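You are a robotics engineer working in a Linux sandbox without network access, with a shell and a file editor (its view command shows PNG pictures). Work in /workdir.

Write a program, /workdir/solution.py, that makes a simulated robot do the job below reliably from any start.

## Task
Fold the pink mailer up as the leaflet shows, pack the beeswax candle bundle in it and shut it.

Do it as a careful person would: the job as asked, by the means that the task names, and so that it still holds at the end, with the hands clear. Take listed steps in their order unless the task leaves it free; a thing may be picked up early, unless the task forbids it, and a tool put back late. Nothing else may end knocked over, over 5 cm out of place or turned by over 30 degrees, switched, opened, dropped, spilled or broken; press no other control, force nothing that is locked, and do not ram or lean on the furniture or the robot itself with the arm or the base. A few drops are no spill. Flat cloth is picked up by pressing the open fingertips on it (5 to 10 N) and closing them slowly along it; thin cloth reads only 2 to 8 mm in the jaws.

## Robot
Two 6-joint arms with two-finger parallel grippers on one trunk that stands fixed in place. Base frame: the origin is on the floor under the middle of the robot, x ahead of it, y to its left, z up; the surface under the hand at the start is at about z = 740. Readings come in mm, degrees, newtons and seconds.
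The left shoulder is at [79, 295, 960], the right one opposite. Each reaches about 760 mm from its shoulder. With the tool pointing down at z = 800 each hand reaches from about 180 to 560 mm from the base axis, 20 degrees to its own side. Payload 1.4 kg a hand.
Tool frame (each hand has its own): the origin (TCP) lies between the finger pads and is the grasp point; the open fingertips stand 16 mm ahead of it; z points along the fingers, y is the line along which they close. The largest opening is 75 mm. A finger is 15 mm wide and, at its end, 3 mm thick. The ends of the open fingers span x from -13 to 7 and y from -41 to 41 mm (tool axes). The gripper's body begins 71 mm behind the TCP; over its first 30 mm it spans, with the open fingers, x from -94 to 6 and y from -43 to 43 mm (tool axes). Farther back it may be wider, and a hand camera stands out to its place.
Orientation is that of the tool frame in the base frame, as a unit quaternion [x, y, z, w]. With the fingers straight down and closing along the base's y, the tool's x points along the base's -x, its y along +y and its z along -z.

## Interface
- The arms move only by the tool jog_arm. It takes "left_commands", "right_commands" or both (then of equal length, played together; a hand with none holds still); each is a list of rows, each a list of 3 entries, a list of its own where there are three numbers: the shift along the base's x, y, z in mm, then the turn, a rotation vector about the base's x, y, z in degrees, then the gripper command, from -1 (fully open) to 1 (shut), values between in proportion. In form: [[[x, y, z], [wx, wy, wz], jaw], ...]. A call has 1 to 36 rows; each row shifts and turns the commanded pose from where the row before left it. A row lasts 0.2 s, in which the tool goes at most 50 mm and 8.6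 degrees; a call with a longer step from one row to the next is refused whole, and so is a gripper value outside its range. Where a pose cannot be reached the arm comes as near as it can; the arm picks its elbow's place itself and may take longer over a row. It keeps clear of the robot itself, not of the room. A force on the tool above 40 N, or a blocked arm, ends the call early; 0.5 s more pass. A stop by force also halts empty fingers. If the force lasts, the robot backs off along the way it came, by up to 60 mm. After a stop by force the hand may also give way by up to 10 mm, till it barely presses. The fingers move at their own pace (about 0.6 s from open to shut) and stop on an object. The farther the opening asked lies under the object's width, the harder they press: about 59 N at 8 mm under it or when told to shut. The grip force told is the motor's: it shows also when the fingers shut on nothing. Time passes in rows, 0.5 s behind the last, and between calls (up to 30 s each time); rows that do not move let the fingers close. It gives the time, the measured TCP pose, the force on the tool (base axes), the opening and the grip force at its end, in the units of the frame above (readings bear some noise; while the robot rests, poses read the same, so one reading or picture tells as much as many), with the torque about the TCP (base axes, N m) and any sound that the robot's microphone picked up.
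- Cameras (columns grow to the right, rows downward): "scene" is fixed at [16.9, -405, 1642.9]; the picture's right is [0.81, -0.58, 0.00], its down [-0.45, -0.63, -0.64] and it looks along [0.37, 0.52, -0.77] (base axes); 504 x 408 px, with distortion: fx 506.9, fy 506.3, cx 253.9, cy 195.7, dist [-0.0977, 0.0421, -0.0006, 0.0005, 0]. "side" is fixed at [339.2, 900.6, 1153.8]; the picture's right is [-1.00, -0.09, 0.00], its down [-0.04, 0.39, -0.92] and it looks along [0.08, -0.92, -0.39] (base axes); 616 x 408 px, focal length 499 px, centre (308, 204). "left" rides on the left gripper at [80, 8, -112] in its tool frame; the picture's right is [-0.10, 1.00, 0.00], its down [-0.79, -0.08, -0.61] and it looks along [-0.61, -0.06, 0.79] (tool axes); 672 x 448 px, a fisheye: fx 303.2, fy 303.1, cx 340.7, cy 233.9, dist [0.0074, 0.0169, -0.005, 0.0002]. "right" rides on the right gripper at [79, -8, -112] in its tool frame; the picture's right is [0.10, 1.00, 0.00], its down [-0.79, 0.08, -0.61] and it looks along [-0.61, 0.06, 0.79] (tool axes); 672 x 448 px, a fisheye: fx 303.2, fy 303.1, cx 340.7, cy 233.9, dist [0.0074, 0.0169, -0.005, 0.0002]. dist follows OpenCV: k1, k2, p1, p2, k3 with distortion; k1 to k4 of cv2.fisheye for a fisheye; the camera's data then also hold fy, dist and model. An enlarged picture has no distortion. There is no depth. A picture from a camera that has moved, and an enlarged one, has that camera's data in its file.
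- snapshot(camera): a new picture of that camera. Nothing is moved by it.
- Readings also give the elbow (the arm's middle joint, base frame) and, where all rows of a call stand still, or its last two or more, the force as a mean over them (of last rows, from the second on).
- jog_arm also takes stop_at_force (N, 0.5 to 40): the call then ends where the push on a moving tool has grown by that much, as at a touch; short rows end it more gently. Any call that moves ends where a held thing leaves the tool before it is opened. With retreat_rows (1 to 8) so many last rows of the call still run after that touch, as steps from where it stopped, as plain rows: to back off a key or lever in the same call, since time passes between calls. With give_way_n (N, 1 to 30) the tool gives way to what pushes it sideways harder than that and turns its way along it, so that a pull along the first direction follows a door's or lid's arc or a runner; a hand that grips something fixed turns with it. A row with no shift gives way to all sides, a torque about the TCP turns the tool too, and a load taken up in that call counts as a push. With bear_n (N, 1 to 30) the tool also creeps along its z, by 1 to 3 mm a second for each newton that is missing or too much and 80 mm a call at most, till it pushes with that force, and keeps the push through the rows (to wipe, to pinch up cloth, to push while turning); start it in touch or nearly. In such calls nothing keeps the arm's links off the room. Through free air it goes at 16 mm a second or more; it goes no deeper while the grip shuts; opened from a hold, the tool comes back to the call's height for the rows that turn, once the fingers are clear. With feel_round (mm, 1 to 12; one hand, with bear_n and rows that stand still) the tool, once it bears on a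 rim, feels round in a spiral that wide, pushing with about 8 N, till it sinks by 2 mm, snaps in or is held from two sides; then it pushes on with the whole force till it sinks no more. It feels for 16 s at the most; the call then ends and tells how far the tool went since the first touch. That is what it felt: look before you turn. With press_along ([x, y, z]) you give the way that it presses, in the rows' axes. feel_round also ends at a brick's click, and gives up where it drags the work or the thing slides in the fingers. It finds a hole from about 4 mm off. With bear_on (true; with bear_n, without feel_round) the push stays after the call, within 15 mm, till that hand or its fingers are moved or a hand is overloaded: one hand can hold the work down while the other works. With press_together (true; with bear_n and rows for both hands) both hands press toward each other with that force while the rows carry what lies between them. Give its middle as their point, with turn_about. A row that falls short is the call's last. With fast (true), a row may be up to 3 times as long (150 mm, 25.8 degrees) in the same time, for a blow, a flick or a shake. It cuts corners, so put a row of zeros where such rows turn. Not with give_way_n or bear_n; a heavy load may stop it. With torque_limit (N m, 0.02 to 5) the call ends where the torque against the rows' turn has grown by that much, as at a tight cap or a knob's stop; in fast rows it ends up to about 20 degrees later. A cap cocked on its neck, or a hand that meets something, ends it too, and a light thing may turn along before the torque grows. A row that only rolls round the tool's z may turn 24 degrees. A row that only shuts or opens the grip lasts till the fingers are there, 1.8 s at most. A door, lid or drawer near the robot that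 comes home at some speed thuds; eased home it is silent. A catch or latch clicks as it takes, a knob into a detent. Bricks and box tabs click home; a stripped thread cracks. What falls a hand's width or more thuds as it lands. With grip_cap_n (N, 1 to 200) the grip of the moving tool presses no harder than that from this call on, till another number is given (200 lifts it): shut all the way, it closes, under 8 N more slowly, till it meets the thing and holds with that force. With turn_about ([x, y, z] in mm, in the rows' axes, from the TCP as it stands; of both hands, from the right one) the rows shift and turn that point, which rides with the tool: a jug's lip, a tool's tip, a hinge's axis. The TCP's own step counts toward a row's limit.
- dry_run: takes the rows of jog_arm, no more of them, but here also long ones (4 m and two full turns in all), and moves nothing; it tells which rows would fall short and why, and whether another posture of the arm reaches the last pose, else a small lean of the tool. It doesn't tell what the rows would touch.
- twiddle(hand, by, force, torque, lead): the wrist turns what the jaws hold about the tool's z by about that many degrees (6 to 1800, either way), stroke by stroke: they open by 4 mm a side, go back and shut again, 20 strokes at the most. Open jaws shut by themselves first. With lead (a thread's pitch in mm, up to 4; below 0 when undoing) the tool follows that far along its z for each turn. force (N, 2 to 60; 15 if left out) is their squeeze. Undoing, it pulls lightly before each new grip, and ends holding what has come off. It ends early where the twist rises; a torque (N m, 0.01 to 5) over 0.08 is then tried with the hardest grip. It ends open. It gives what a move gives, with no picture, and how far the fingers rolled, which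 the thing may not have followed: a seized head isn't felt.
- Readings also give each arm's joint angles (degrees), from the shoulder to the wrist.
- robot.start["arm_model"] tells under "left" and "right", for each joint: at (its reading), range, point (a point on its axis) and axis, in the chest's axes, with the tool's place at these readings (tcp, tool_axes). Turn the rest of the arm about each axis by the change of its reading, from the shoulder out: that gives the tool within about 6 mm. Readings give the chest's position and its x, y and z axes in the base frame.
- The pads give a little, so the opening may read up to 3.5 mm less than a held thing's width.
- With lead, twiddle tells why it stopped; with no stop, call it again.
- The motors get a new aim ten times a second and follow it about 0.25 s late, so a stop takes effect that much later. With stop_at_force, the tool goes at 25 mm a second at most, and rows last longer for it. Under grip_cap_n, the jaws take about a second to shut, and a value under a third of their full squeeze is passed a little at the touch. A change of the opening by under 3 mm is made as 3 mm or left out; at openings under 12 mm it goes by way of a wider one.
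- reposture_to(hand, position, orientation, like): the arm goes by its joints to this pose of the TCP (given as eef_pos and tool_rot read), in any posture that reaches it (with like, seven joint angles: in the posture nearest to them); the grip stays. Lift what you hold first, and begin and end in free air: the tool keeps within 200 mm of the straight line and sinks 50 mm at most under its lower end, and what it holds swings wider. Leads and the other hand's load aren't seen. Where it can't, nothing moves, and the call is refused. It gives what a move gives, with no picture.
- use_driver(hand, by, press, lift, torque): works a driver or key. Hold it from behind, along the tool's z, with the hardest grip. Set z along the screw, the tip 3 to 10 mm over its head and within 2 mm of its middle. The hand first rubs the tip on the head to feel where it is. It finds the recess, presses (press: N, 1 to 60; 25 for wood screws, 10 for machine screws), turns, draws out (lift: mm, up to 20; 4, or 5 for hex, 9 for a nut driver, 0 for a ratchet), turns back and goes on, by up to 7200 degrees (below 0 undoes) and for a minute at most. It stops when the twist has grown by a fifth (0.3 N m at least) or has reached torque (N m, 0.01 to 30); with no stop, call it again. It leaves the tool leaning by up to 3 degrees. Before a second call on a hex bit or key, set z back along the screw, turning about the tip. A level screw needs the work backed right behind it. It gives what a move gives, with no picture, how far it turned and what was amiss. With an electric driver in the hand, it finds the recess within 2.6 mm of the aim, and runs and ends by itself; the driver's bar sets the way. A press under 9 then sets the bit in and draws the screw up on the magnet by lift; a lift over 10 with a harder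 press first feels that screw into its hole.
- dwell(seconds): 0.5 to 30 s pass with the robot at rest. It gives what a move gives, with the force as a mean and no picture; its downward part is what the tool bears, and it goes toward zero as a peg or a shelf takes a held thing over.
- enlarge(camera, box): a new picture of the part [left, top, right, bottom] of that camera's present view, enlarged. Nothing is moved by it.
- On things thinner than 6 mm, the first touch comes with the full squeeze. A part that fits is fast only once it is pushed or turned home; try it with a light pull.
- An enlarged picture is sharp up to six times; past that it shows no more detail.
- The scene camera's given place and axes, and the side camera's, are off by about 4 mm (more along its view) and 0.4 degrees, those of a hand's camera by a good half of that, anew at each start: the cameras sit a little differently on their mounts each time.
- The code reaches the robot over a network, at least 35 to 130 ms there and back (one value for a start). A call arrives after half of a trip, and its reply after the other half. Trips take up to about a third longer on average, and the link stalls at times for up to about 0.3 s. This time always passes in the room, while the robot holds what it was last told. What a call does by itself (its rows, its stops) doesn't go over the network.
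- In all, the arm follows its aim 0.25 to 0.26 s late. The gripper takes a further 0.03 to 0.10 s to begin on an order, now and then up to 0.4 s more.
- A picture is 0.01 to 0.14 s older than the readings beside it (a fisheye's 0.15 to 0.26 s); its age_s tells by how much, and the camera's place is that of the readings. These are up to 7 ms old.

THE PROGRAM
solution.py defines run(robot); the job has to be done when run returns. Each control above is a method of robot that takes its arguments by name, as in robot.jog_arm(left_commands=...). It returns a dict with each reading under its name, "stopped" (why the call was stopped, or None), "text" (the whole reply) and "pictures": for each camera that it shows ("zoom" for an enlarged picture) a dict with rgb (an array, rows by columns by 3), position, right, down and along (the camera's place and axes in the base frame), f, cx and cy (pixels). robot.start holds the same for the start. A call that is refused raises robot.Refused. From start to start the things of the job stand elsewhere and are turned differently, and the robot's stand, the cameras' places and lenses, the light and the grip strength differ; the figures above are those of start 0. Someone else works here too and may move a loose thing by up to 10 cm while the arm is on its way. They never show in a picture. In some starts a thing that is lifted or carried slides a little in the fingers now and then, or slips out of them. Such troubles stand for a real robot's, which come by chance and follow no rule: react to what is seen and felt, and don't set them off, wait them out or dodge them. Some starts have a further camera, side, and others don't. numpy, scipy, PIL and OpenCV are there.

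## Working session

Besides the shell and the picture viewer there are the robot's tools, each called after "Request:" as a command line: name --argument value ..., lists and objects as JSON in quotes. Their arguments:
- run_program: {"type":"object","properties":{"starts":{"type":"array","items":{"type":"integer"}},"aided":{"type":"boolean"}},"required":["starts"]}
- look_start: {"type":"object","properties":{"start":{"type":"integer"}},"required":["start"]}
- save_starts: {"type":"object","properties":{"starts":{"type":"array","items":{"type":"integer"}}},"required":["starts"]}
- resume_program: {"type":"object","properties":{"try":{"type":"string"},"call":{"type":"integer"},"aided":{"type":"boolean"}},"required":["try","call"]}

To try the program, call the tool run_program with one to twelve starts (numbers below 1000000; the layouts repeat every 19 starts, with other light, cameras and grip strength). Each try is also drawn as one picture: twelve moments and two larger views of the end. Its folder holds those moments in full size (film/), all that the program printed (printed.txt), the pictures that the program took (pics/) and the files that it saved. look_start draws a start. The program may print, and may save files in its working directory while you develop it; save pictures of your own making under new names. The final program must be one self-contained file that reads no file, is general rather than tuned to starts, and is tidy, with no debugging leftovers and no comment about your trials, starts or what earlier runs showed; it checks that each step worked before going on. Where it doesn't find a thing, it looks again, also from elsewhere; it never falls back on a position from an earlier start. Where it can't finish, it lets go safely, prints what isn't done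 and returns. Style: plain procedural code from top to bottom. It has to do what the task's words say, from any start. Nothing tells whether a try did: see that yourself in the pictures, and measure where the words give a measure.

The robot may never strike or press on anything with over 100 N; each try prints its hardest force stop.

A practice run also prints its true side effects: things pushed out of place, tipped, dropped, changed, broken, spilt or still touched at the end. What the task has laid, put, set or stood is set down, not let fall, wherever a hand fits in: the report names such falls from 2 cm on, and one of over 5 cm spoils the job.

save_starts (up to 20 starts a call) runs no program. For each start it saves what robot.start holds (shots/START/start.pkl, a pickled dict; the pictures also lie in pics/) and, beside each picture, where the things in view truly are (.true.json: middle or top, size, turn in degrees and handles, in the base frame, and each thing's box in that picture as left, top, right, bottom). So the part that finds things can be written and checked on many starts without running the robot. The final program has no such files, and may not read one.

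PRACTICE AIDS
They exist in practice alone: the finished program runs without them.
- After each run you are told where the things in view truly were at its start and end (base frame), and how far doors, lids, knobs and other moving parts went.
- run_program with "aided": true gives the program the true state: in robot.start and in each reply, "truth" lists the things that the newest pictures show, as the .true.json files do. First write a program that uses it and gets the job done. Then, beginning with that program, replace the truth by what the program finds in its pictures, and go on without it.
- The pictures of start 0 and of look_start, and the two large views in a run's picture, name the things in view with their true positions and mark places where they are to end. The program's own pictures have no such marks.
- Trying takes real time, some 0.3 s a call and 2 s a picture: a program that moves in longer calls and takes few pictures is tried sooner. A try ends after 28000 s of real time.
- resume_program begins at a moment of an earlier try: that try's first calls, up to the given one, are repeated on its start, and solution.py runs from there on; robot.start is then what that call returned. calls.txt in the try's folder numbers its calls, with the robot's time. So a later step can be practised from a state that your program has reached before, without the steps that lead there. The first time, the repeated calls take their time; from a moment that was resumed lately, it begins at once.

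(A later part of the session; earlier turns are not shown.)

```bash
cd /workdir && cat src/d_steps.py
```

```text
# ---------------------------------------------------------------- small deeds

def bent(name, degrees, spread, shaken=3):
    """A flap has been worked on, which may also have shifted the mailer."""
    for flap in FOLDS:
        expect(flap, angle(flap), 1.5)
    expect(name, degrees, spread)
    expect("place", value("place"), np.array([1, 1, 0.4]) * shaken)


def hover(hand, aim):
    """Takes the hand to a pose over the mailer and looks, till the mailer is found to lie still."""
    for _ in range(3):
        goal = aim()
        higher = max(aimed(hand)["tip"][2] - goal["tip"][2] - 40, 0)
        above = [pose(goal["tip"] + part * higher * UP, goal["tool"], goal["gap"]) for part in (1, 0.6, 0.3)]
        move({hand: [step for step in above if within_reach(hand, [step])][:1] + [goal]}, rest=2, free=True)
        if look(hand) < 12:
            return
    raise Trouble("the mailer does not stay in place")


def hold(hand, side, point, roll, lean, press=20, floor=0):
    """Presses the fingers on the card or the table, so that the other hand can work on the mailer."""
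    aside = np.array(point) + 0.2 * np.array(lean)
    hover(hand, lambda: at(side, (*aside, 100), roll, lean))
    move({hand: [at(side, (*aside, floor + 25), roll, lean)]}, step=20)
    move({hand: [at(side, (*point, floor + 7), roll, lean)]}, step=7, free=True)
    move({hand: [at(side, (*point, floor + 2), roll, lean, push=(0, 0, -press))]}, step=3)
    print('hold', err(hand))  #D


def stroke(hand, path, press):
    """The poses that take pressed fingers along a path on the table, flat side first, or None out of reach."""
    ways = np.gradient(path, axis=0)
    ways /= np.linalg.norm(ways, axis=1)[:, None]
    rear = np.degrees(np.arctan2(*-ways.mean(0)[1::-1]))
    for heading in rear + np.array([0, 30, -30, 60, -60, 90, -90, 120, -120]):
        goals = [standing(hand, point, heading, press * (0.55 * way - UP)) for point, way in zip(path, ways)]
        above = [pose(goal["tip"] + 60 * UP, goal["tool"]) for goal in (goals[0], goals[-1])]
        if within_reach(hand, above + goals):
            return goals
    return None


def slide(hand, goals):
    """Sets the fingers down at the first of these poses, takes them through the others and lifts them."""
    tip, tool, push = goals[0]["tip"], goals[0]["tool"], goals[0]["push"]
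    move({hand: [pose(tip + 60 * UP, tool, 0), pose(tip + 25 * UP, tool)]})
    move({hand: [pose(tip + 6 * UP, tool)]}, step=7, free=True)
    move({hand: [pose(tip, tool, push=push * [0, 0, 1, 0, 0, 0])]}, step=3)
    print('z', end=' ')  #D
    for k in range(1, len(goals), 2):
        print((measured(hand)[0][2] - TABLE).round(1), end=' ')  #D
        move({hand: goals[k:k + 2]}, step=10)
    print((measured(hand)[0][2] - TABLE).round(1), err(hand))  #D
    move({hand: [raised(hand, 1), raised(hand, 60)]})


def drag_blank(shift):
    """Draws the flat blank over the table, pressing on its middle line."""
    spots = from_box([(0, v, 2) for v in (0, 30, 80, 130, 170)])
    for part in (1, 0.6, 0.3):
        for spot in spots[np.argsort(abs(spots[:, 0] + shift[0] / 2 - 350))]:
            hand = "left" if spot[1] + part * shift[1] / 2 > 0 else "right"
            goals = stroke(hand, np.linspace(spot, spot + part * shift, 5), 12)
            if goals:
                slide(hand, goals)
                return hand
    raise Trouble("the blank lies out of reach")


def go_home(hand, way_out=()):
    """Follows the way out as far as the arm can and goes on to the parking place, by the joints if need be."""
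    way = []
    for step in in_steps(hand, way_out, 25, 7):
        if joints_for(hand, step) is None:
            break
        way.append(step)
    rest = in_steps(hand, way + [parked(hand)], 30, 7)[len(way):]
    if any(joints_for(hand, step) is None for step in rest):
        low, high = ARM[hand]["chain"]["range"].T
        start = np.clip(joints_for(hand, way[-1]) if way else ARM[hand]["q"], low + 0.04, high - 0.04)
        rest = [pose(*fingertips(hand, q)) for q in np.linspace(start, joints_for(hand, parked(hand)), 25)]
    move({hand: way + rest})


def let_go(hand):
    """Takes the push off, draws the fingers back along their length and parks the hand."""
    ease(hand)
    clear = raised(hand, 15)
    go_home(hand, [raised(hand, 1), clear, lifted(drawn_back(clear, 60), 50)])


def is_parked(hand):
    return np.linalg.norm(aimed(hand)["tip"] - parked(hand)["tip"]) < 30


def park():
    """Takes both hands away, the one that holds the mailer down last."""
    for hand in sorted(ARM, key=lambda name: ARM[name]["push"].any()):
        if ARM[hand]["push"].any():
            let_go(hand)
        elif not is_parked(hand):
            go_home(hand)
    S["hold"] = None


def bear(hand, press):
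    """Changes the force with which a hand holds the mailer down."""
    move({hand: [dict(aimed(hand), push=np.r_[0, 0, -press, 0, 0, 0])]}, rest=0)


def pinch_pose(flap, tilt, gap, z, press=0, share=1.0, inset=17, inward=0):
    out = flap["out"]
    return at(1, (*(flap["crease"] - inset * out), z), flap["roll"], -tilt * out, gap, -out, (*-inward * out, -press), share)


def pinch_up(hand, flap, rise):
    """Raises a flap some way: one finger stands on the card behind the crease, the other takes the edge up."""
    wide = flap["length"] + 23
    hover(hand, lambda: pinch_pose(flap, 0, wide, 70))
    start = max(angle(flap["name"]), 0)
    span = flap["length"] * cos(start) - start / 15
    move({hand: [pinch_pose(flap, -2, wide, 25)]})
    move({hand: [pinch_pose(flap, -2, wide, 7)]}, step=7, free=True)
    move({hand: [pinch_pose(flap, -2, wide, 3), pinch_pose(flap, -2, wide, 1, 10, 0.5)]}, step=3)
    pressed = pinch_pose(flap, -2, span + 17, 1, PRESS, 0.72, inward=4)
    move({hand: [pinch_pose(flap, -2, span + 17, 1, 10, 0.5), pressed]})
    move({hand: [dict(pressed, gap=span + 10)]}, rest=0, grip_cap_n=15)
    print(f"w{opening(hand)-span:.1f},g{S['reading'][hand+'_finger_force']:.0f}", err(hand), end=' ')  #D
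    bent(flap["name"], start + 22, 15)
    move({hand: [dict(pinch_pose(flap, tilt, span + 15 * cos(tilt), 1, PRESS - tilt / 10, 1, 15, 7),
                      gap=span - 1 - min(tilt / 3.5, 9)) for tilt in rise * sin(np.linspace(5, 90, 16))]}, rest=0)
    print(f"w{opening(hand)-span:.1f},g{S['reading'][hand+'_finger_force']:.0f},a{tru(flap['name']):.0f}")  #D
    wait(2)
    print(f"a{tru(flap['name']):.0f}", err(hand))  #D
    move({hand: [pinch_pose(flap, rise, wide - 5, 1, 8, 1, 12), pinch_pose(flap, rise - 5, wide, 1, 3, 1, 12)]},
         rest=2, grip_cap_n=200)
    move({hand: [pinch_pose(flap, rise - 5, wide, 4, inset=12), pinch_pose(flap, rise / 2, wide, 70, inset=4)]}, rest=2)
    if MOCK(): value(flap["name"])[:] = 31  #D
    look(hand)
    show('pinched')  #D


def over_bundle(centre, heading, lean, height, gap=None):
    """The right hand's pose across a bundle whose one end points along the heading."""
    return pose((*centre, TABLE + height), yawed(heading) @ turned([0, lean, 0]) @ DOWN, gap)


def easy_grip(bundle):
    """The heading and lean in which the right hand reaches a bundle best."""
    centre, yaw = bundle["centre"], bundle["yaw"]
    outward = np.degrees(np.arctan2(centre[1] + 300, centre[0] - 60))
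    heading = outward / 2 + wrap(2 * (yaw - outward / 2)) / 2
    lean = np.clip((340 - centre[0]) / 3, 0, 30) * cos(heading)
    return heading, lean - np.clip((np.hypot(centre[0] - 60, centre[1] + 300) - 430) / 3, 0, 30) * cos(heading - outward)


def search_bundle():
    """Looks for the bundle with the fixed camera and, failing that, with the right hand from several places."""
    bundle = find_bundle(take_picture("scene"))
    for y, heading in ((-340, 0), (-200, -30), (-200, 30), (-60, 30)):
        if not bundle:
            move({"right": [pose((300, y, 930), yawed(heading) @ DOWN, 75)]}, rest=2, free=True)
            bundle = find_bundle(take_picture("right"))
    if not bundle:
        raise Trouble("the bundle is not seen")
    return bundle


def grip_bundle(grip_at):
    """Brings the hand down round the bundle and shuts it; grip_at gives the pose at a height."""
    move({"right": [grip_at(50)]}, free=True)
    move({"right": [grip_at(8)]}, step=12)
    if measured("right")[0][2] > aimed("right")["tip"][2] + 9:
        raise Trouble("a finger came down on the bundle")
    move({"right": [raised("right", 0, 0)]}, rest=6, grip_cap_n=15)
    print('bundle grip', opening("right"))  #D
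    move({"right": [raised("right", 27)]}, step=15, holding=True)


def take_bundle(grip_for):
    """Looks at the bundle from above, grips it across its middle and lifts it; gives the hand's lean."""
    bundle = search_bundle()
    for _ in range(4):
        heading, lean = grip_for(bundle)
        spot = bundle["centre"] + (lean - 10) * np.array([cos(heading), sin(heading)])
        move({"right": [over_bundle(spot, heading, lean, 85, 75)]}, rest=2, free=True)
        last, bundle = bundle, find_bundle(take_picture("right")) or search_bundle()
        print('bundle', bundle['centre'], round(bundle['yaw']), bundle['whole'], S['true']['bundle'])  #D
        if bundle["whole"] and np.linalg.norm(bundle["centre"] - last["centre"]) < 20:
            break
    heading, lean = grip_for(bundle)
    grip_bundle(lambda height: over_bundle(bundle["centre"], heading, lean, height, 75))
    return lean


def put_bundle(grip):
    """Lowers the bundle to where the hand has that pose, and lets go."""
    move({"right": [lifted(grip, 28), lifted(grip, 14)]}, step=20, holding=True)
    if not 44 < opening("right") < 58 and not MOCK():
        raise Trouble("the bundle is not in the hand")
    move({"right": [grip]}, step=6)
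    move({"right": [dict(grip, gap=60)]}, rest=3, grip_cap_n=200)
    move({"right": [raised("right", 45)]}, step=15)


def set_aside():
    put_bundle(over_bundle(S["aside"], 0, take_bundle(easy_grip), 7))
    S["done"].add("aside")


def in_mailer(point, gap=None):
    return at(1, point, 180, (20, -11), gap)


def pack():
    take_bundle(lambda seen: (20 + wrap(2 * (seen["yaw"] - 20)) / 2, -20))
    move({"right": [in_mailer(point) for point in ((200, -30, 35), (150, -30, 78), (0, -30, 78), (0, 7, 78))]},
         step=20, holding=True)
    put_bundle(in_mailer((0, 7, 11)))
    move({"right": [raised("right", 30), at(1, (10, -35, 120), 180, (20, -20), 60)]}, rest=2)
    look("right");b=find_bundle(take_picture("right"));print('packed',b and (to_box(np.r_[b['centre'],0])[:2],b['yaw'],b['whole']),to_box(np.array(S['true']['bundle'][:3])))  #D
    move({"right": [at(1, (20, 0, 230), 180, (25, -25), 46)]})
    S["done"].add("packed")


def flap_at(name, along, roll):
    """The place on a flap of the flat blank where a hand works, and the hand's roll there."""
    panel = PANELS[name]
    out = cross(UP, panel["axis"])[:2]
    crease = panel["crease"][:2] + along * abs(panel["axis"][:2])
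    return dict(name=name, crease=crease, out=out, length=((panel["outline"] - crease) @ out).max(), roll=roll)


def on_flap(flap, radius, degrees, gap=None, press=0):
    """Fingers in line with a flap that stands at that angle, their tips at that distance from its crease."""
    point = (*(flap["crease"] + radius * cos(degrees) * flap["out"]), CARD + radius * sin(degrees))
    return at(1, point, flap["roll"], (90 - degrees) * flap["out"], gap, push=(0, 0, -press))


def stand_up(hand, flap):
    """Shuts upright fingers on a raised flap and rises with it; gives the tips' distance from the crease."""
    length, start = flap["length"], angle(flap["name"])
    depth = min(length * sin(start) - 3.5, 24)

    def grip(degrees, gap, spare, z=0):
        point = flap["crease"] + (length * cos(degrees) + spare - gap / 2) * flap["out"]
        return at(1, (*point, CARD / 2 + length * sin(degrees) - depth + z), flap["roll"], gap=gap)

    hover(hand, lambda: grip(start, 66, 12, 65))
    move({hand: [grip(start, 66, 12, 25)]})
    move({hand: [grip(start, 66, 12)]}, step=6, free=True)
    widest = depth * cos(start) / sin(start) + 4
    way = [grip(start, gap, (gap - widest) / 5) for gap in np.linspace(66, widest, 5)[1:]]
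    for gap in np.arange(widest - 4, 13, -4):
        way.append(dict(grip(np.degrees(np.arctan2(depth, gap - 3)), gap, 0, 1), gap=gap - 3))
    move({hand: way + [on_flap(flap, length - depth, 90, 0)]}, step=5, rest=3)
    print(err(hand))  #D
    if opening(hand) < 0.8:
        raise Trouble(f"the fingers missed the {flap['name']}")
    return length - depth


def carry_poses(grip, goal):
    """The poses that take a grip on the mailer along as the mailer goes to a new place (x, y, yaw)."""
    turn = wrap(goal[2] - value("place")[2])
    end = np.array([*goal[:2], TABLE]) + yawed(turn) @ (grip["tip"] - box_frame()[1])
    return [pose(grip["tip"] + part * (end - grip["tip"]), yawed(part * turn) @ grip["tool"]) for part in np.linspace(0, 1, 7)]


def choose_handle(station):
    """A hand and a place on a flap that serve to raise that flap and to carry the blank by it."""
    if value("place")[2] > -72:
        flaps = [flap_at("front", along, 0) for along in (25, -25, 50, -50, 72)]
    else:
        flaps = [flap_at("right wing", 167, 90), flap_at("right back ear", 76, 90)]
    for rise in (50, 44, 38):
        for flap in flaps:
            goals = [pinch_pose(flap, 0, 70, 70), pinch_pose(flap, -2, 66, 1, PRESS, 0.7),
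                     pinch_pose(flap, rise, 55, 1, PRESS, 1, 12), pinch_pose(flap, rise / 2, 75, 60, inset=4),
                     pinch_pose(flap, 0, 75, 65, inset=4), *carry_poses(on_flap(flap, 30, 90), station)]
            for hand in ARM:
                if within_reach(hand, goals):
                    return hand, flap, rise
    return None


def carry(hand, flap, goal):
    """Slides the mailer to a new place (x, y, yaw) by a raised flap."""
    stand_up(hand, flap)
    move({hand: carry_poses(raised(hand, 2), goal)}, step=15, swivel=5)
    show('carried');print(err(hand))  #D
    now, out = aimed(hand), yawed(goal[2]) @ (*flap["out"], 0)
    move({hand: [pose(now["tip"] + 16 * out, now["tool"], 56)]}, step=6, rest=2)
    move({hand: [raised(hand, 65)]}, step=15)
    bent(flap["name"], max(angle(flap["name"]), 48), 6)
    expect("place", goal, [10, 10, 3])
    look(hand)


def fold_front():
    """Bends the front wall far over, so that it springs back to upright."""
    flap = flap_at("front", 25, 0)
    fold_to("front", 28, pinch_up, "left", flap, 50)
    radius = stand_up("left", flap)
    move({"left": [on_flap(flap, radius, a, None, (a - 80) / 14) for a in np.linspace(90, 150, 9)]}, swivel=4, rest=2)
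    wait(8)
    show('overfolded', only=('front',));print(err('left'))  #D
    move({"left": [on_flap(flap, radius, a) for a in np.linspace(150, 105, 7)]}, swivel=5, rest=0)
    move({"left": [on_flap(flap, radius, 100, 50)]}, rest=2)
    move({"left": [raised("left", 65)]}, step=15, rest=2)
    bent("front", 85, 6, 6)
    for name in ("left front ear", "right front ear"):
< truncated lines 316-428 >
... lambda: drawn_back(on_ear(side, wall, start, 14), 80))
    move({hand: [on_ear(side, wall, start, 14)]}, step=15, free=True)
    way = [on_ear(side, wall, a, force=min(1.5, (a - start) / 20)) for a in np.linspace(start, 148, 16)]
    for k in range(0, 16, 4):
        move({hand: way[k:k + 4]}, step=8, rest=0)
        show(name, only=(name, wall));print(err(hand))  #D
    wait(4)
    move({hand: [on_ear(side, wall, a) for a in np.linspace(140, 80, 7)] + [on_ear(side, wall, 80, 25)]}, step=12)
    move({hand: [raised(hand, 70)]}, rest=2)
    bent(wall, angle(wall) - 5, 5, 1)
    look_which(hand, *({name: degrees} for degrees in (86, 60, 30, 0)))


def flatten(hand, flap):
    """Presses a raised flap back on the table."""
    spot = flap["crease"] + 0.65 * flap["length"] * cos(angle(flap["name"])) * flap["out"]
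    move({hand: [at(1, (*spot, 70), flap["roll"]), at(1, (*spot, 30), flap["roll"])]})
    spot = flap["crease"] + 0.65 * flap["length"] * flap["out"]
    move({hand: [at(1, (*spot, 8), flap["roll"]), at(1, (*spot, 2), flap["roll"], push=(0, 0, -8))]}, step=5)
    wait(6)
    move({hand: [raised(hand, 1), raised(hand, 70)]}, step=15, rest=2)
    bent(flap["name"], 20, 6)
    look(hand)


def ray(degrees):
    return np.array([cos(degrees), 0, sin(degrees)])


def under_side(side, degrees, off=0, height=0, push=(0, 0, 0)):
    """The outer finger's pad at the end of a side flap that stands at that angle."""
    point = (95.7 + off, 0, height) + np.interp(degrees, (20, 70), (108, 97)) * ray(degrees)
    return at(side, point, 90, (12, -degrees / 2.5), 45, (1, 0), push)


def lift_side(side):
    """Takes the end of a side flap up by the friction of a finger's pad."""
    hand, name = worker(side), named(side, "outer")
    hold_base(side)
    hover(hand, lambda: under_side(side, 0, 10, 70))
    bear(other(hand), 16)
    move({hand: [under_side(side, 0, 10, 25)]})
    move({hand: [under_side(side, 0, 10, 6)]}, step=7, free=True)
    move({hand: [under_side(side, 0, 10, 0, (0, 0, -4)), under_side(side, 0, push=(-7, 0, -3))]}, step=3)
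    way = [under_side(side, a, push=(np.interp(a, (10, 70), (-7, -2)), 0, 0)) for a in range(2, 80, 4)]
    move({hand: way[:3]}, step=2, rest=0)
    move({hand: way[3:6]}, step=4, rest=0)
    move({hand: way[6:]}, step=8)
    show('lift', only=('outer', 'top', 'inner'))  #D
    move({hand: [under_side(side, a) for a in (70, 60, 50)] + [under_side(side, 45, 30)]}, step=15)
    move({hand: [raised(hand, 60)]}, rest=2)
    bear(other(hand), 11)
    bent(name, 35, 10, 1)
    for part in ("top", "inner"):
        expect(named(side, part), 4, 4)
    look(hand)


def folded(side, name, point, folds):
    """Where a point of a panel lies with these folds; both points are mirrored in u where side is -1."""
    point = np.array(point) * [side, 1, 1]
    for hinge in hinges_of(name)[::-1]:
        panel = PANELS[hinge]
        fold = about(panel["axis"], np.radians(folds.get(hinge, angle(hinge))))
        point = panel["crease"] + fold @ (point - panel["crease"])
    return point * [side, 1, 1]


def behind_wall(side, wall, degrees, off=0):
    """Shut fingertips behind the end of the front wall, or behind the wing that the back wall carries."""
    if wall == "front":
        return at(side, folded(side, wall, (86, -94, -5 - off), {wall: degrees}), 28, (33, -14))
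    return at(side, folded(side, named(side, "wing"), (110, 150, -7 - off), {wall: degrees}), 28, (35, 0))


def square_wall(side, wall):
    """Pushes a wall upright again."""
    hold_base(side)
    hand, start = worker(side), angle(wall)
    hover(hand, lambda: drawn_back(behind_wall(side, wall, start, 16), 50))
    move({hand: [behind_wall(side, wall, start, 16)]}, step=15, free=True)
    move({hand: [behind_wall(side, wall, start), behind_wall(side, wall, 95, -2)]}, step=6, rest=2)
    show('squared', only=(wall, 'lid','wing'));print(err(hand))  #D
    move({hand: [behind_wall(side, wall, 80, 16), drawn_back(behind_wall(side, wall, 80, 16), 50)]}, step=12, rest=2)
    bent(wall, 87, 4, 1)
    expect(named(side, "wing"), angle(named(side, "wing")), 8)
    look(hand)


def on_side(side, outer, turn, radius, lean, spare, push=(0, 0), off=0):
    """The inner fingertip on a side flap that is turned in at its top; the outer pad is behind that crease."""
    reach = radius * ray(outer + turn) + (4.3 + off) * ray(outer + turn - 90)
    point = (95.7, -12, CARD / 2) + 51 * ray(outer) + reach
    gap = max(1.5 + reach @ ray(180 - lean) + spare, 0)
    return at(side, point, 90, (lean, np.interp(lean, (24, 45), (-29, -16))), gap, (-1, 0), (push[0], 0, push[1]))


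def over_side(side, turn):
    """The inner fingertip on the inner wall, rolled over by that angle; the outer one backs the outer wall."""
    point = (96, -12, 56) + 7 * ray(92 + turn / 2) + np.interp(turn, (110, 160), (37, 51)) * ray(90 + turn)
    lean = (np.interp(turn, (100, 165), (20, 3)), -29)
    return at(side, point, 90, lean, (97 - point[0]) / cos(lean[0]), (-1, 0), (-4, 0, -5))


def behind_side(side, outer, off=0):
    """The outer fingertip behind the outer wall, the inner one high over the inner wall."""
    point = (95.7, -12, CARD / 2) + 42 * ray(outer) + (2 + off) * ray(outer - 90)
    lean = np.interp(outer, (55, 90), (38, 24))
    return at(side, point, 90, (lean, np.interp(lean, (24, 45), (-29, -16))), 66, (1, 0))


def crease_top(side):
    """Tips a side flap in over the ears, then bends its top crease far over while the outer wall leans out."""
    hand, start = worker(side), angle(named(side, "outer"))
    turn = angle(named(side, "top")) + angle(named(side, "inner"))
    hover(hand, lambda: lifted(on_side(side, start, turn, 42, 40, 0, off=25), 40))
    move({hand: [on_side(side, start, turn, 42, 40, 0, off=18)]}, step=15, free=True)
    way = [on_side(side, a, turn, 38, 40 - (a - start) / 3, 0) for a in np.linspace(start, 90, 7)]
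    way += [on_side(side, 90, a, 33, 22, 20, -4 * ray(a)[::2]) for a in np.linspace(turn + 10, 78, 8)]
    move({hand: way}, step=6)
    show('over', only=SIDE);print(err(hand))  #D
    for outer, turn, lean in ((80, 92, 22), (65, 106, 24), (50, 116, 27), (38, 123, 30), (27, 129, 32)):
        push = -5 * ray(outer + turn - 90) - 1.5 * ray(outer + turn)
        steer(hand, [on_side(side, outer, turn, 32, lean, 18, push[::2])], 6, 3)
        show(outer, only=SIDE[2:]);print(err(hand))  #D
    wait(4)
    ease(hand)
    move({hand: [on_side(side, outer, turn, 32, lean, spare, (0, -2)) for outer, turn, lean, spare in (
        (40, 118, 34, 18), (55, 108, 38, 8), (70, 100, 33, 0), (90, 92, 26, 0))]}, step=5)
    show('up', only=SIDE);print(err(hand))  #D


def right_side(side):
    """Stands a side wall up again that has sprung open, and presses its top down on the ears."""
    hand, start = worker(side), angle(named(side, "outer"))
    hover(hand, lambda: lifted(behind_side(side, start, 16), 55))
    move({hand: [behind_side(side, start, 16)]}, step=15, free=True)
    move({hand: [behind_side(side, a) for a in np.linspace(start, 90, 7)]}, step=6)
    for height, force in ((58, 3), (54, 16)):
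        move({hand: [at(side, (85, -12, height), 90, (32, -22), 16, (-1, 0), (-1, 0, -force))]}, rest=2)
    wait(3)
    show('top', only=SIDE);print(err(hand))  #D


def roll_side(side):
    """Rolls the inner wall over the ears and sets its tabs into the mouths of the slots."""
    hand, turn = worker(side), angle(named(side, "top")) + angle(named(side, "inner"))
    hold_base(side)
    (crease_top if turn < 85 else right_side)(side)
    move({hand: [over_side(side, a) for a in np.linspace(np.clip(turn, 105, 150), 160, 7)]}, step=5, rest=0)
    move({hand: [at(side, (83, -12, 7), 90, (0, -29), 28, push=(-3, 0, -5))]}, rest=2)
    show('deep', only=SIDE);print(err(hand))  #D
    for gap, u in ((22, 86), (17, 88), (13, 90), (5, 92)):
        move({hand: [at(side, (u, -12, 9), 90, (0, -26), gap)]}, step=2)
    show('squeezed', only=SIDE[2:]);print(err(hand), err(other(hand)))  #D
    move({hand: [at(side, (88.5, -12, 9), 90, (0, -26), 5, (-1, 0), (5, 0, 0))]})
    for push in ((5, 0, 0), (7, 0, -7)):
        move({hand: [at(side, (88.5, -12, 9), 90, (-4, -26), 18, (-1, 0), push)]}, rest=4)
        show('dragged', only=SIDE[2:]);print(err(hand))  #D
    move({hand: [at(side, (86, -12, 9), 90, (2, -26), 22, (-1, 0))]}, rest=3)
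    move({hand: [at(side, (92, -15, 65), 90, (0, -28), 36), at(side, (100, -15, 100), 90, (10, -25), 36)]}, step=15)
    bent("back", max(angle("back"), 84), 4, 1)
    expect("front", max(angle("front"), 84), 4)


def side_folds(side, *degrees):
    return {named(side, part): each for part, each in zip(("outer", "top", "inner", "front ear", "back ear"), degrees)}


def click_side(side):
    """Presses on top of the double wall, unless it has sprung open, so that its tabs click into the base."""
    hand = worker(side)
    move({hand: [at(side, (88, -15, 100), 20, (10, -15))]}, rest=2, free=True)
    look_which(hand, side_folds(side, 90, 77, 102, 90, 90), side_folds(side, 55, 55, 65))
    show('seated', only=SIDE)  #D
    if angle(named(side, "outer")) < 78:
        return
    move({hand: [at(side, (88, -15, 62), 20, (10, -15))]}, step=7, free=True)
    for press in (6, 15):
        move({hand: [at(side, (88, -15, 54), 20, (10, -15), push=(0, 0, -press))]}, step=3, rest=3)
        show(press, only=SIDE[2:]);print(err(hand))  #D
    move({hand: [raised(hand, 1), raised(hand, 50)]}, rest=2)
    for name, degrees in {**side_folds(side, 90, 85, 95), "front": 88, "back": 88}.items():
        expect(name, degrees, 3)
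    S["clicks"] += 2 * MOCK()  #D


def on_wing(side, degrees, off=0, force=0):
    """Shut fingertips low on the outer face of a lid wing that is turned in by that angle."""
    point = folded(side, named(side, "wing"), (112, 153, -6 - off), {named(side, "wing"): degrees})
    face = np.array([sin(degrees), cos(degrees), 0])
    return at(side, point, 28, (33, np.clip(6 - degrees / 3, -32, 6)), push=-force * face)


def fold_wing(side):
    hand, name = worker(side), named(side, "wing")
    hold_base(side)
    start = angle(name) - 4
    hover(hand, lambda: drawn_back(on_wing(side, start, 14), 50))
    move({hand: [on_wing(side, start, 14)]}, step=15, free=True)
    way = [on_wing(side, a, force=min(3, (a - start) / 12)) for a in np.linspace(start, 172, 20)]
    for k in range(0, 20, 5):
        steer(hand, way[k:k + 5], 6)
        show(name, only=(name, 'lid'));print(err(hand),np.degrees(ARM[hand]['strain']))  #D
    wait(5)
    ease(hand)
    move({hand: [on_wing(side, a) for a in np.linspace(150, 80, 7)] + [on_wing(side, 80, 25)]}, step=12)
    move({hand: [raised(hand, 40)]}, rest=2)
    bent(name, 90, 8, 1)
    look(hand)


def round_tuck(lid, tuck, gap=None, force=0, radius=25):
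    """The right hand's fingers in line with the tuck, one on each face."""
    point = folded(1, "tuck", (55, 209.7 + radius, CARD / 2), {"lid": lid, "tuck": tuck})
    goal = at(1, point, 180, (38, 0), gap, push=(0, force, 0))
    return dict(goal, tool=turned(box_frame()[0][:, 0] * (angle("back") + lid + tuck - 90)) @ goal["tool"])


def fold_tuck():
    """Bends the tuck forward and the lid back."""
    hold_base(1)
    O=('lid','tuck','wing')  #D
    hover("right", lambda: round_tuck(angle("lid"), angle("tuck") + 14, 60, radius=62))
    lid, tuck = angle("lid"), angle("tuck")
    move({"right": [round_tuck(lid, tuck + 10, 60)]}, step=10, free=True)
    move({"right": [round_tuck(lid, tuck + 10, 0)]}, rest=4)
    show('gripped',only=O);print(err('right'))  #D
    move({"right": [round_tuck(lid - a / 6, a, None, a / 30) for a in range(10, 61, 10)]}, step=8, swivel=4)
    show('leant',only=O);print(err('right'))  #D
    move({"right": [round_tuck(-a, 50 + a * 1.1, None, 4) for a in range(15, 46, 5)]}, step=8, swivel=4)
    show('back');print(err('right'))  #D
    wait(5)
    move({"right": [round_tuck(-a, 10 + a * 2) for a in range(40, 19, -5)]}, step=10)
    move({"right": [round_tuck(-20, 50, 50)]}, rest=2)
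    move({"right": [round_tuck(-20, 50, 50, radius=75)]}, step=12, rest=2)
    bent("lid", -18, 8, 1)
    expect("tuck", 48, 8)
    look("right")


def behind_corner(u, v, z, force=0):
    return at(-1, (u, v, z), 95, (50, 0), push=(0, -force, 0))


def back_stop():
    """Sets the left hand's fingers behind the mailer, so that it cannot slide away."""
    hover("left", lambda: behind_corner(130, 70, 75))
    move({"left": [behind_corner(110, 74, 42), behind_corner(74, 74, 30)]}, step=10, free=True)
    move({"left": [behind_corner(74, 60, 30)]}, step=4, rest=2)
    bent("back", angle("back"), 0)


def on_lid(lid, tuck, force=0, press=0, off=0):
    """The right hand's near fingertip on the tuck's outer face; the far one is over the lid and may press on it."""
    point = folded(1, "tuck", (-40, 243, -off - np.interp(lid + tuck, (60, 150), (3, 0))), {"lid": lid, "tuck": tuck})
    way = angle("back") + lid + tuck
    lean = lid - np.degrees(np.arccos((33 * sin(tuck) + 2.5) / 46)) if press else 20
    goal = at(1, point, 180, (20, -lean), 46, (0, -1), (0, -force * sin(way), force * cos(way)))
    goal["push"] += at(1, point, 180, (20, -lean), 46, (0, 1), (0, -press * cos(lid), -press * sin(lid)))["push"]
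    return goal


def atop_lid(lid, lean, press):
    """The right hand's far fingertip on the lid."""
    return at(1, folded(1, "lid", (-40, 170, -2), {"lid": lid}), 180, (20, lean), 46, (0, 1), (0, 0, -press))


def shut_lid():
    O=('lid','tuck','wing')  #D
    back_stop()
    show('stop');print(err('left'))  #D
    hover("right", lambda: lifted(on_lid(angle("lid"), angle("tuck"), off=12), 25))
    lid, tuck = angle("lid"), angle("tuck")
    move({"right": [on_lid(lid, tuck, off=12)]}, step=10, free=True)
    move({"right": [on_lid(lid, tuck + 2, 1)]}, step=5)
    place, stop, backing = value("place").copy(), to_box(measured("left")[0])[1], aimed("left")
    for *stage, back in ((25, 64, 3, 0, 0), (42, 72, 3, 0, 0), (52, 85, 4, 0, 0), (56, 100, 5, 0, 2), (58, 113, 6, 1, 4),
                         (64, 113, 6, 3, 4), (72, 111, 6, 3, 4)):
        move({"left": [dict(backing, push=behind_corner(0, 0, 0, back)["push"])]}, rest=0)
        steer("right", [on_lid(*stage)], 7, 4)
        value("place")[:2] += (to_box(measured("left")[0])[1] - stop) * box_frame()[0][:2, 1]
        show(stage);print(err('right'),value('place')-place)  #D
    photo('lid',(0,-50,60),60,'scene')  #D
    move({"left": [backing], "right": [atop_lid(73, -15, 5)]}, rest=0)
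    ease("right")
    move({"right": [atop_lid(76, 0, 6)]}, swivel=4)
    show('turned');print(err('right'))  #D
    move({"right": [atop_lid(91, 8, 10)]}, step=4, swivel=3)
    show('pressed');print(err('right'))  #D
    wait(6)
    move({"right": [raised("right", 1), raised("right", 60)]}, step=10, rest=3)
    show('free')  #D
    move({"left": [behind_corner(80, 74, 32), behind_corner(130, 74, 75), parked("left")]})
    move({"right": [parked("right")]});wait(20)
```

```bash
cd /workdir && sed -n 314,430p src/d_steps.py
```

```text
    bent("front", 85, 6, 6)
    for name in ("left front ear", "right front ear"):
        expect(name, -10, 5)
    look("left")


def on_tuck(radius, degrees, lean=0, force=0, gap=None):
    """The left hand's grip on the tuck where the back wall and lid stand at that angle."""
    way, finger = np.array([0, cos(degrees), sin(degrees)]), np.array([0, -sin(lean), cos(lean)])
    return at(1, (10, 54, CARD) + 155 * way + radius * finger, 0, (0, -lean), gap, push=force * cross((1, 0, 0), way))


def front_stop():
    """Sets the right hand's fingers at the foot of the front wall, so that the mailer cannot slide away."""
    if S["hold"] != "front":
        hold("right", 1, (15, -58), 0, (0, -58), 8)
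        S["hold"] = "front"


def swing_back():
    """Swings the lid over by its tuck; the other hand holds the base down, then keeps it from sliding."""
    flap = flap_at("tuck", 10, 0)
    park()
    fold_to("tuck", 26, pinch_up, "left", flap, 44)
    hold("right", 1, (25, 28), 0, (0, -25), 15)
    radius = stand_up("left", flap)
    move({"left": [on_tuck(radius, a, 0, min(a / 6, 2)) for a in range(0, 85, 6)]}, step=18, rest=0)
    move({"left": [on_tuck(radius, a) for a in range(78, 40, -6)]}, step=18)
    show('lid')  #D
    let_go("right")
    expect("back", 38, 5)
    expect("lid", 3, 3)
    expect("tuck", 48, 5)
    front_stop()
    for lean in range(24, -1, -3):
        over = [on_tuck(radius, a, lean * max(a - 60, 0) / 92, min(a / 30 - 1, 3)) for a in range(44, 135, 6)]
        if within_reach("left", over):
            break
    move({"left": over}, step=18)
    wait(3)
    show('back');print(lean, err('left'), err('right'))  #D
    move({"left": [on_tuck(radius, a, lean * (a - 80) / 66) for a in range(128, 79, -6)]}, step=18, rest=0)
    move({"left": [on_tuck(radius, 80, gap=70)]}, rest=2)
    move({"left": [raised("left", 50)]}, rest=2)
    bent("back", 76, 6, 6)
    expect("tuck", 0, 12)
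    look("left")


def on_back(degrees, off=0, force=0):
    """The left hand's shut fingertips high on the outer face of the back wall."""
    point = folded(1, "back", (10, 96, -2 - off), {"back": degrees})
    push = force * np.array([0, -sin(degrees), cos(degrees) - 0.3])
    return at(1, point, 0, (0, np.interp(degrees, (90, 150), (56, 40))), push=push)


def press_back():
    """Bends the back wall far over, so that it springs back to upright."""
    front_stop()
    start = angle("back")
    move({"left": [at(1, (10, 185, 190), 0, (0, 25))]})
    hover("left", lambda: drawn_back(on_back(start, 18), 70))
    move({"left": [on_back(start, 14)]}, step=15, free=True)
    way = [on_back(a, force=np.interp(a, (start, 138, 152), (0, 4, 7))) for a in np.linspace(start, 152, 12)]
    for k in range(0, 12, 3):
        steer("left", way[k:k + 3], 5, 5)
        show('press');print(err('left'), err('right'))  #D
    wait(5)
    ease("left")
    move({"left": [on_back(a) for a in np.linspace(145, 85, 7)] + [on_back(85, 20), drawn_back(on_back(85, 20), 70)]},
         step=12)
    move({"left": [at(1, (10, 185, 190), 0, (0, 25))]}, rest=2)
    bent("back", 87, 6, 6)
    for name in ("left back ear", "right back ear"):
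        expect(name, angle(name) - 8, 8)
    look("left")


def worker(side):
    """The hand on that side of the mailer while the lid is at the far side."""
    return "right" if side > 0 else "left"


def named(side, part):
    return worker(side) + " " + part


def hold_base(side):
    """The hand from the other side holds the base down; it stands more upright beside a folded wing."""
    upright = angle(named(-side, "wing")) > 60
    if S["hold"] != (side, upright):
        park()
        ensure("turning the mailer", lambda _: lies_at(S["facing"]), carry, "left", flap_at("front", 25, 0), S["facing"])
        park()
        hold(worker(-side), side, *(((-25, -8), -10, (-25, -9)) if upright else ((-33, -8), 10, (-35, -12))), 12)
        S["hold"] = side, upright


def on_ear(side, wall, degrees, off=0, force=0):
    """Shut fingertips low on the outer face of a wall's ear that is turned in by that angle."""
    k = 1 if wall == "back" else -1
    up = np.array([0, k * cos(angle(wall)), sin(angle(wall))])
    outside = np.array([0, k * sin(angle(wall)), -cos(angle(wall))])
    along = cos(degrees) * np.array([1, 0, 0]) - sin(degrees) * outside
    face = sin(degrees) * np.array([1, 0, 0]) + cos(degrees) * outside
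    point = np.array([92.4, k * 54, CARD / 2]) + 32 * along + 14 * up + (7 + off) * face
    lean = (33, np.clip(5 - degrees / 2.5, -28, 5)) if wall == "back" else (32, degrees / 15 - 10)
    return at(side, point, 28, lean, push=-force * face * [1, 1, 0])


def fold_ear(side, wall):
    hand, name = worker(side), named(side, wall + " ear")
    hold_base(side)
    start = angle(name) - 4
    hover(hand, lambda: drawn_back(on_ear(side, wall, start, 14), 80))
    move({hand: [on_ear(side, wall, start, 14)]}, step=15, free=True)
    way = [on_ear(side, wall, a, force=min(1.5, (a - start) / 20)) for a in np.linspace(start, 148, 16)]
```

```bash
cd /workdir && cat src/e_job.py dev/s1.py
```

```text
# ---------------------------------------------------------------- the job

def release():
    """Both hands let go of what they touch and park, the one that holds the mailer down last."""
    for hand in sorted(ARM, key=lambda name: ARM[name]["push"].any()):
        for _ in range(3):
            try:
                if not is_parked(hand):
                    ARM[hand]["gap"] = min(opening(hand) + 25, 75) if opening(hand) > 0.8 else 0
                    move({hand: [raised(hand, 0)]}, rest=3, grip_cap_n=200)
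                    let_go(hand)
                break
            except Trouble as trouble:
                print(f"letting go: {trouble}")
    S["hold"] = None


def recover(*names):
    """After a failed deed both hands let go and look; the named folds may have gone anywhere."""
    release()
    bent("lid", angle("lid"), 3, 8)
    for name in names:
        expect(name, angle(name), 30)
    for hand in ARM:
        move({hand: [pose((310, sign(hand) * 240, 925), yawed(-30 * sign(hand)) @ DOWN)]}, rest=2)
        look(hand)
    park()


def ensure(what, done, deed, *args, folds=()):
    """Repeats a deed, each time from how things are then seen to be, till it is done."""
    tries = 0
    while not done(tries):
        tries += 1
        if tries > 9:
            raise Trouble(what + " did not work")
        try:
            deed(*args)
        except Trouble as trouble:
            print(f"{what}: {trouble}")
            show('trouble')  #D
            recover(*folds)


def fold_to(name, least, deed, *args):
    """Repeats a deed till a fold stands at that angle or, after several tries, at a little less."""
    ensure("folding the " + name, lambda tries: angle(name) >= least - max(tries - 1, 0), deed, *args, folds=[name])


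def find_mailer():
    """Finds the blank and the table's near edge, which sets the two places where the mailer is worked on."""
    move({hand: [parked(hand)] for hand in ARM}, rest=2)
    expect("place", (350, 120, 0), 0)
    scene = take_picture("scene")
    if not (see(scene) or see(take_picture("left")) or see(take_picture("right"))):
        raise Trouble("the flat mailer is not seen")
    points, _, table = top_view(scene, 0)
    edge = points[table][:, 0].min()
    S.update(across=(max(edge + 30, 300), 60, 0), facing=(max(edge + 75, 376), 0, -90), hold=None, done=set())
    print(edge, EDGE.get(layout()))  #D


def calibrate():
    """Each hand views the blank from several sides, which tells the errors of its camera and joints."""
    for hand in ARM:
        k = sign(hand)
        for shift, roll, lean in (((-10, 30, 130), -25, (-10, 0)), ((0, 60, 100), -95, (0, 25)),
                                  ((-20, 0, 110), -55, (-15, -10)), ((0, 80, 140), 5, (-10, 20))):
            x, y, z = box_frame()[1] + np.array(shift) * [1, k, 1]
            tool = turned(cross(UP, (lean[0], k * lean[1], 0))) @ yawed(k * roll) @ DOWN
            views = [pose((np.clip(x, 330, 390), k * (max(k * y, -40) + nearer), z), tool, 75) for nearer in (0, 40, 80, 120)]
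            for view in [view for view in views if within_reach(hand, [view])][:1]:
                move({hand: [view]}, rest=2, free=True)
                picture = take_picture(hand)
                see_fingertips(picture)
                follow(picture)
        move({hand: [parked(hand)]})


def clear_bundle():
    """Lays the bundle aside, out of the way of the blank."""
    S["aside"] = np.array([S["facing"][0] + 14, -350])
    ensure("laying the bundle aside", lambda _: "aside" in S["done"], set_aside)
    park()


def lies_at(station):
    off = value("place") - station
    return np.linalg.norm(off[:2]) < 22 and abs(wrap(off[2])) < 8


def fetch_blank():
    """Slides the blank on by a raised flap or, where none is in reach, draws it nearer."""
    park()
    choice = choose_handle(S["across"])
    if not choice:
        handle, spot = ((0, -54, 0), (300, 80, TABLE)) if value("place")[2] > -72 else ((85, 167, 0), (375, 60, TABLE))
        shift = spot - from_box(handle)
        shift *= min(1, 75 / np.linalg.norm(shift))
        hand = drag_blank(shift)
        expect("place", value("place") + [*0.9 * shift[:2], 0], [10, 10, 4])
        look(hand)
        return
    hand, flap, rise = choice
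    ignore(flap['name'])  #D
    fold_to(flap["name"], 28, pinch_up, hand, flap, rise)
    carry(hand, flap, S["across"])
    if flap["name"] != "front":
        ensure("flattening the " + flap["name"], lambda _: angle(flap["name"]) < 28, flatten, hand, flap)


def bring_blank():
    ensure("fetching the blank", lambda _: lies_at(S["across"]), fetch_blank)
    park()


def raise_front():
    ignore('front')  #D
    fold_to("front", 83, fold_front)


def raise_back():
    ignore('tuck')  #D
    fold_to("back", 62, swing_back)


def raise_back2():
    fold_to("back", 84, press_back)
    let_go("right")
    S["hold"] = None


def turn_mailer():
    ignore('front')  #D
    move({"left": [at(1, (10, 130, 235), 0, (-5, 15)), at(1, (10, 20, 232), 0, (-5, 10))]})
    ensure("turning the mailer", lambda _: lies_at(S["facing"]), carry, "left", flap_at("front", 25, 0), S["facing"])


def fold_ears():
    ignore('back ear', 'front ear')  #D
    for side in (1, -1):
        for wall in ("back", "front"):
            fold_to(named(side, wall + " ear"), 72, fold_ear, side, wall)
            fold_to(wall, 76, square_wall, side, wall)
    for wall in ("front", "back"):
        fold_to(wall, 85, square_wall, -1, wall)


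def close_side(side):
    """Rolls a side wall over its ears and presses it home."""
    ignore('outer', 'top', 'inner')  #D
    for wall in ("front", "back"):
        fold_to(wall, 84, square_wall, side, wall)
    fold_to(named(side, "outer"), 24, lift_side, side)
    roll_side(side)
    click_side(side)


def lock_side(side):
    S["clicks"] = 0
    ensure(f"locking the {worker(side)} wall", lambda _: S["clicks"] >= 2, close_side, side,
           folds=[named(side, part) for part in ("outer", "top", "inner")])


def fold_lid_flaps():
    ignore('right wing')  #D
    fold_to("right wing", 82, fold_wing, 1)
    ignore('tuck')  #D
    fold_to("tuck", 36, fold_tuck)
    ignore('left wing')  #D
    fold_to("left wing", 82, fold_wing, -1)


def pack_bundle():
    park()
    ensure("packing the bundle", lambda _: "packed" in S["done"], pack)


def close_mailer():
    ignore('lid', 'tuck')  #D
    shut_lid()
def ears1():
    for wall in ("back", "front"):
        fold_to(named(1, wall + " ear"), 72, fold_ear, 1, wall);fold_to(wall, 76, square_wall, 1, wall)
def side1(): lock_side(-1)
def side2(): lock_side(1)
def cal2(): calibrate()
def run(robot): stages(robot,find_mailer,calibrate,clear_bundle,bring_blank,cal2,raise_front,raise_back,raise_back2,turn_mailer,ears1,fold_ears,side1,side2,fold_lid_flaps,pack_bundle,close_mailer)
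```

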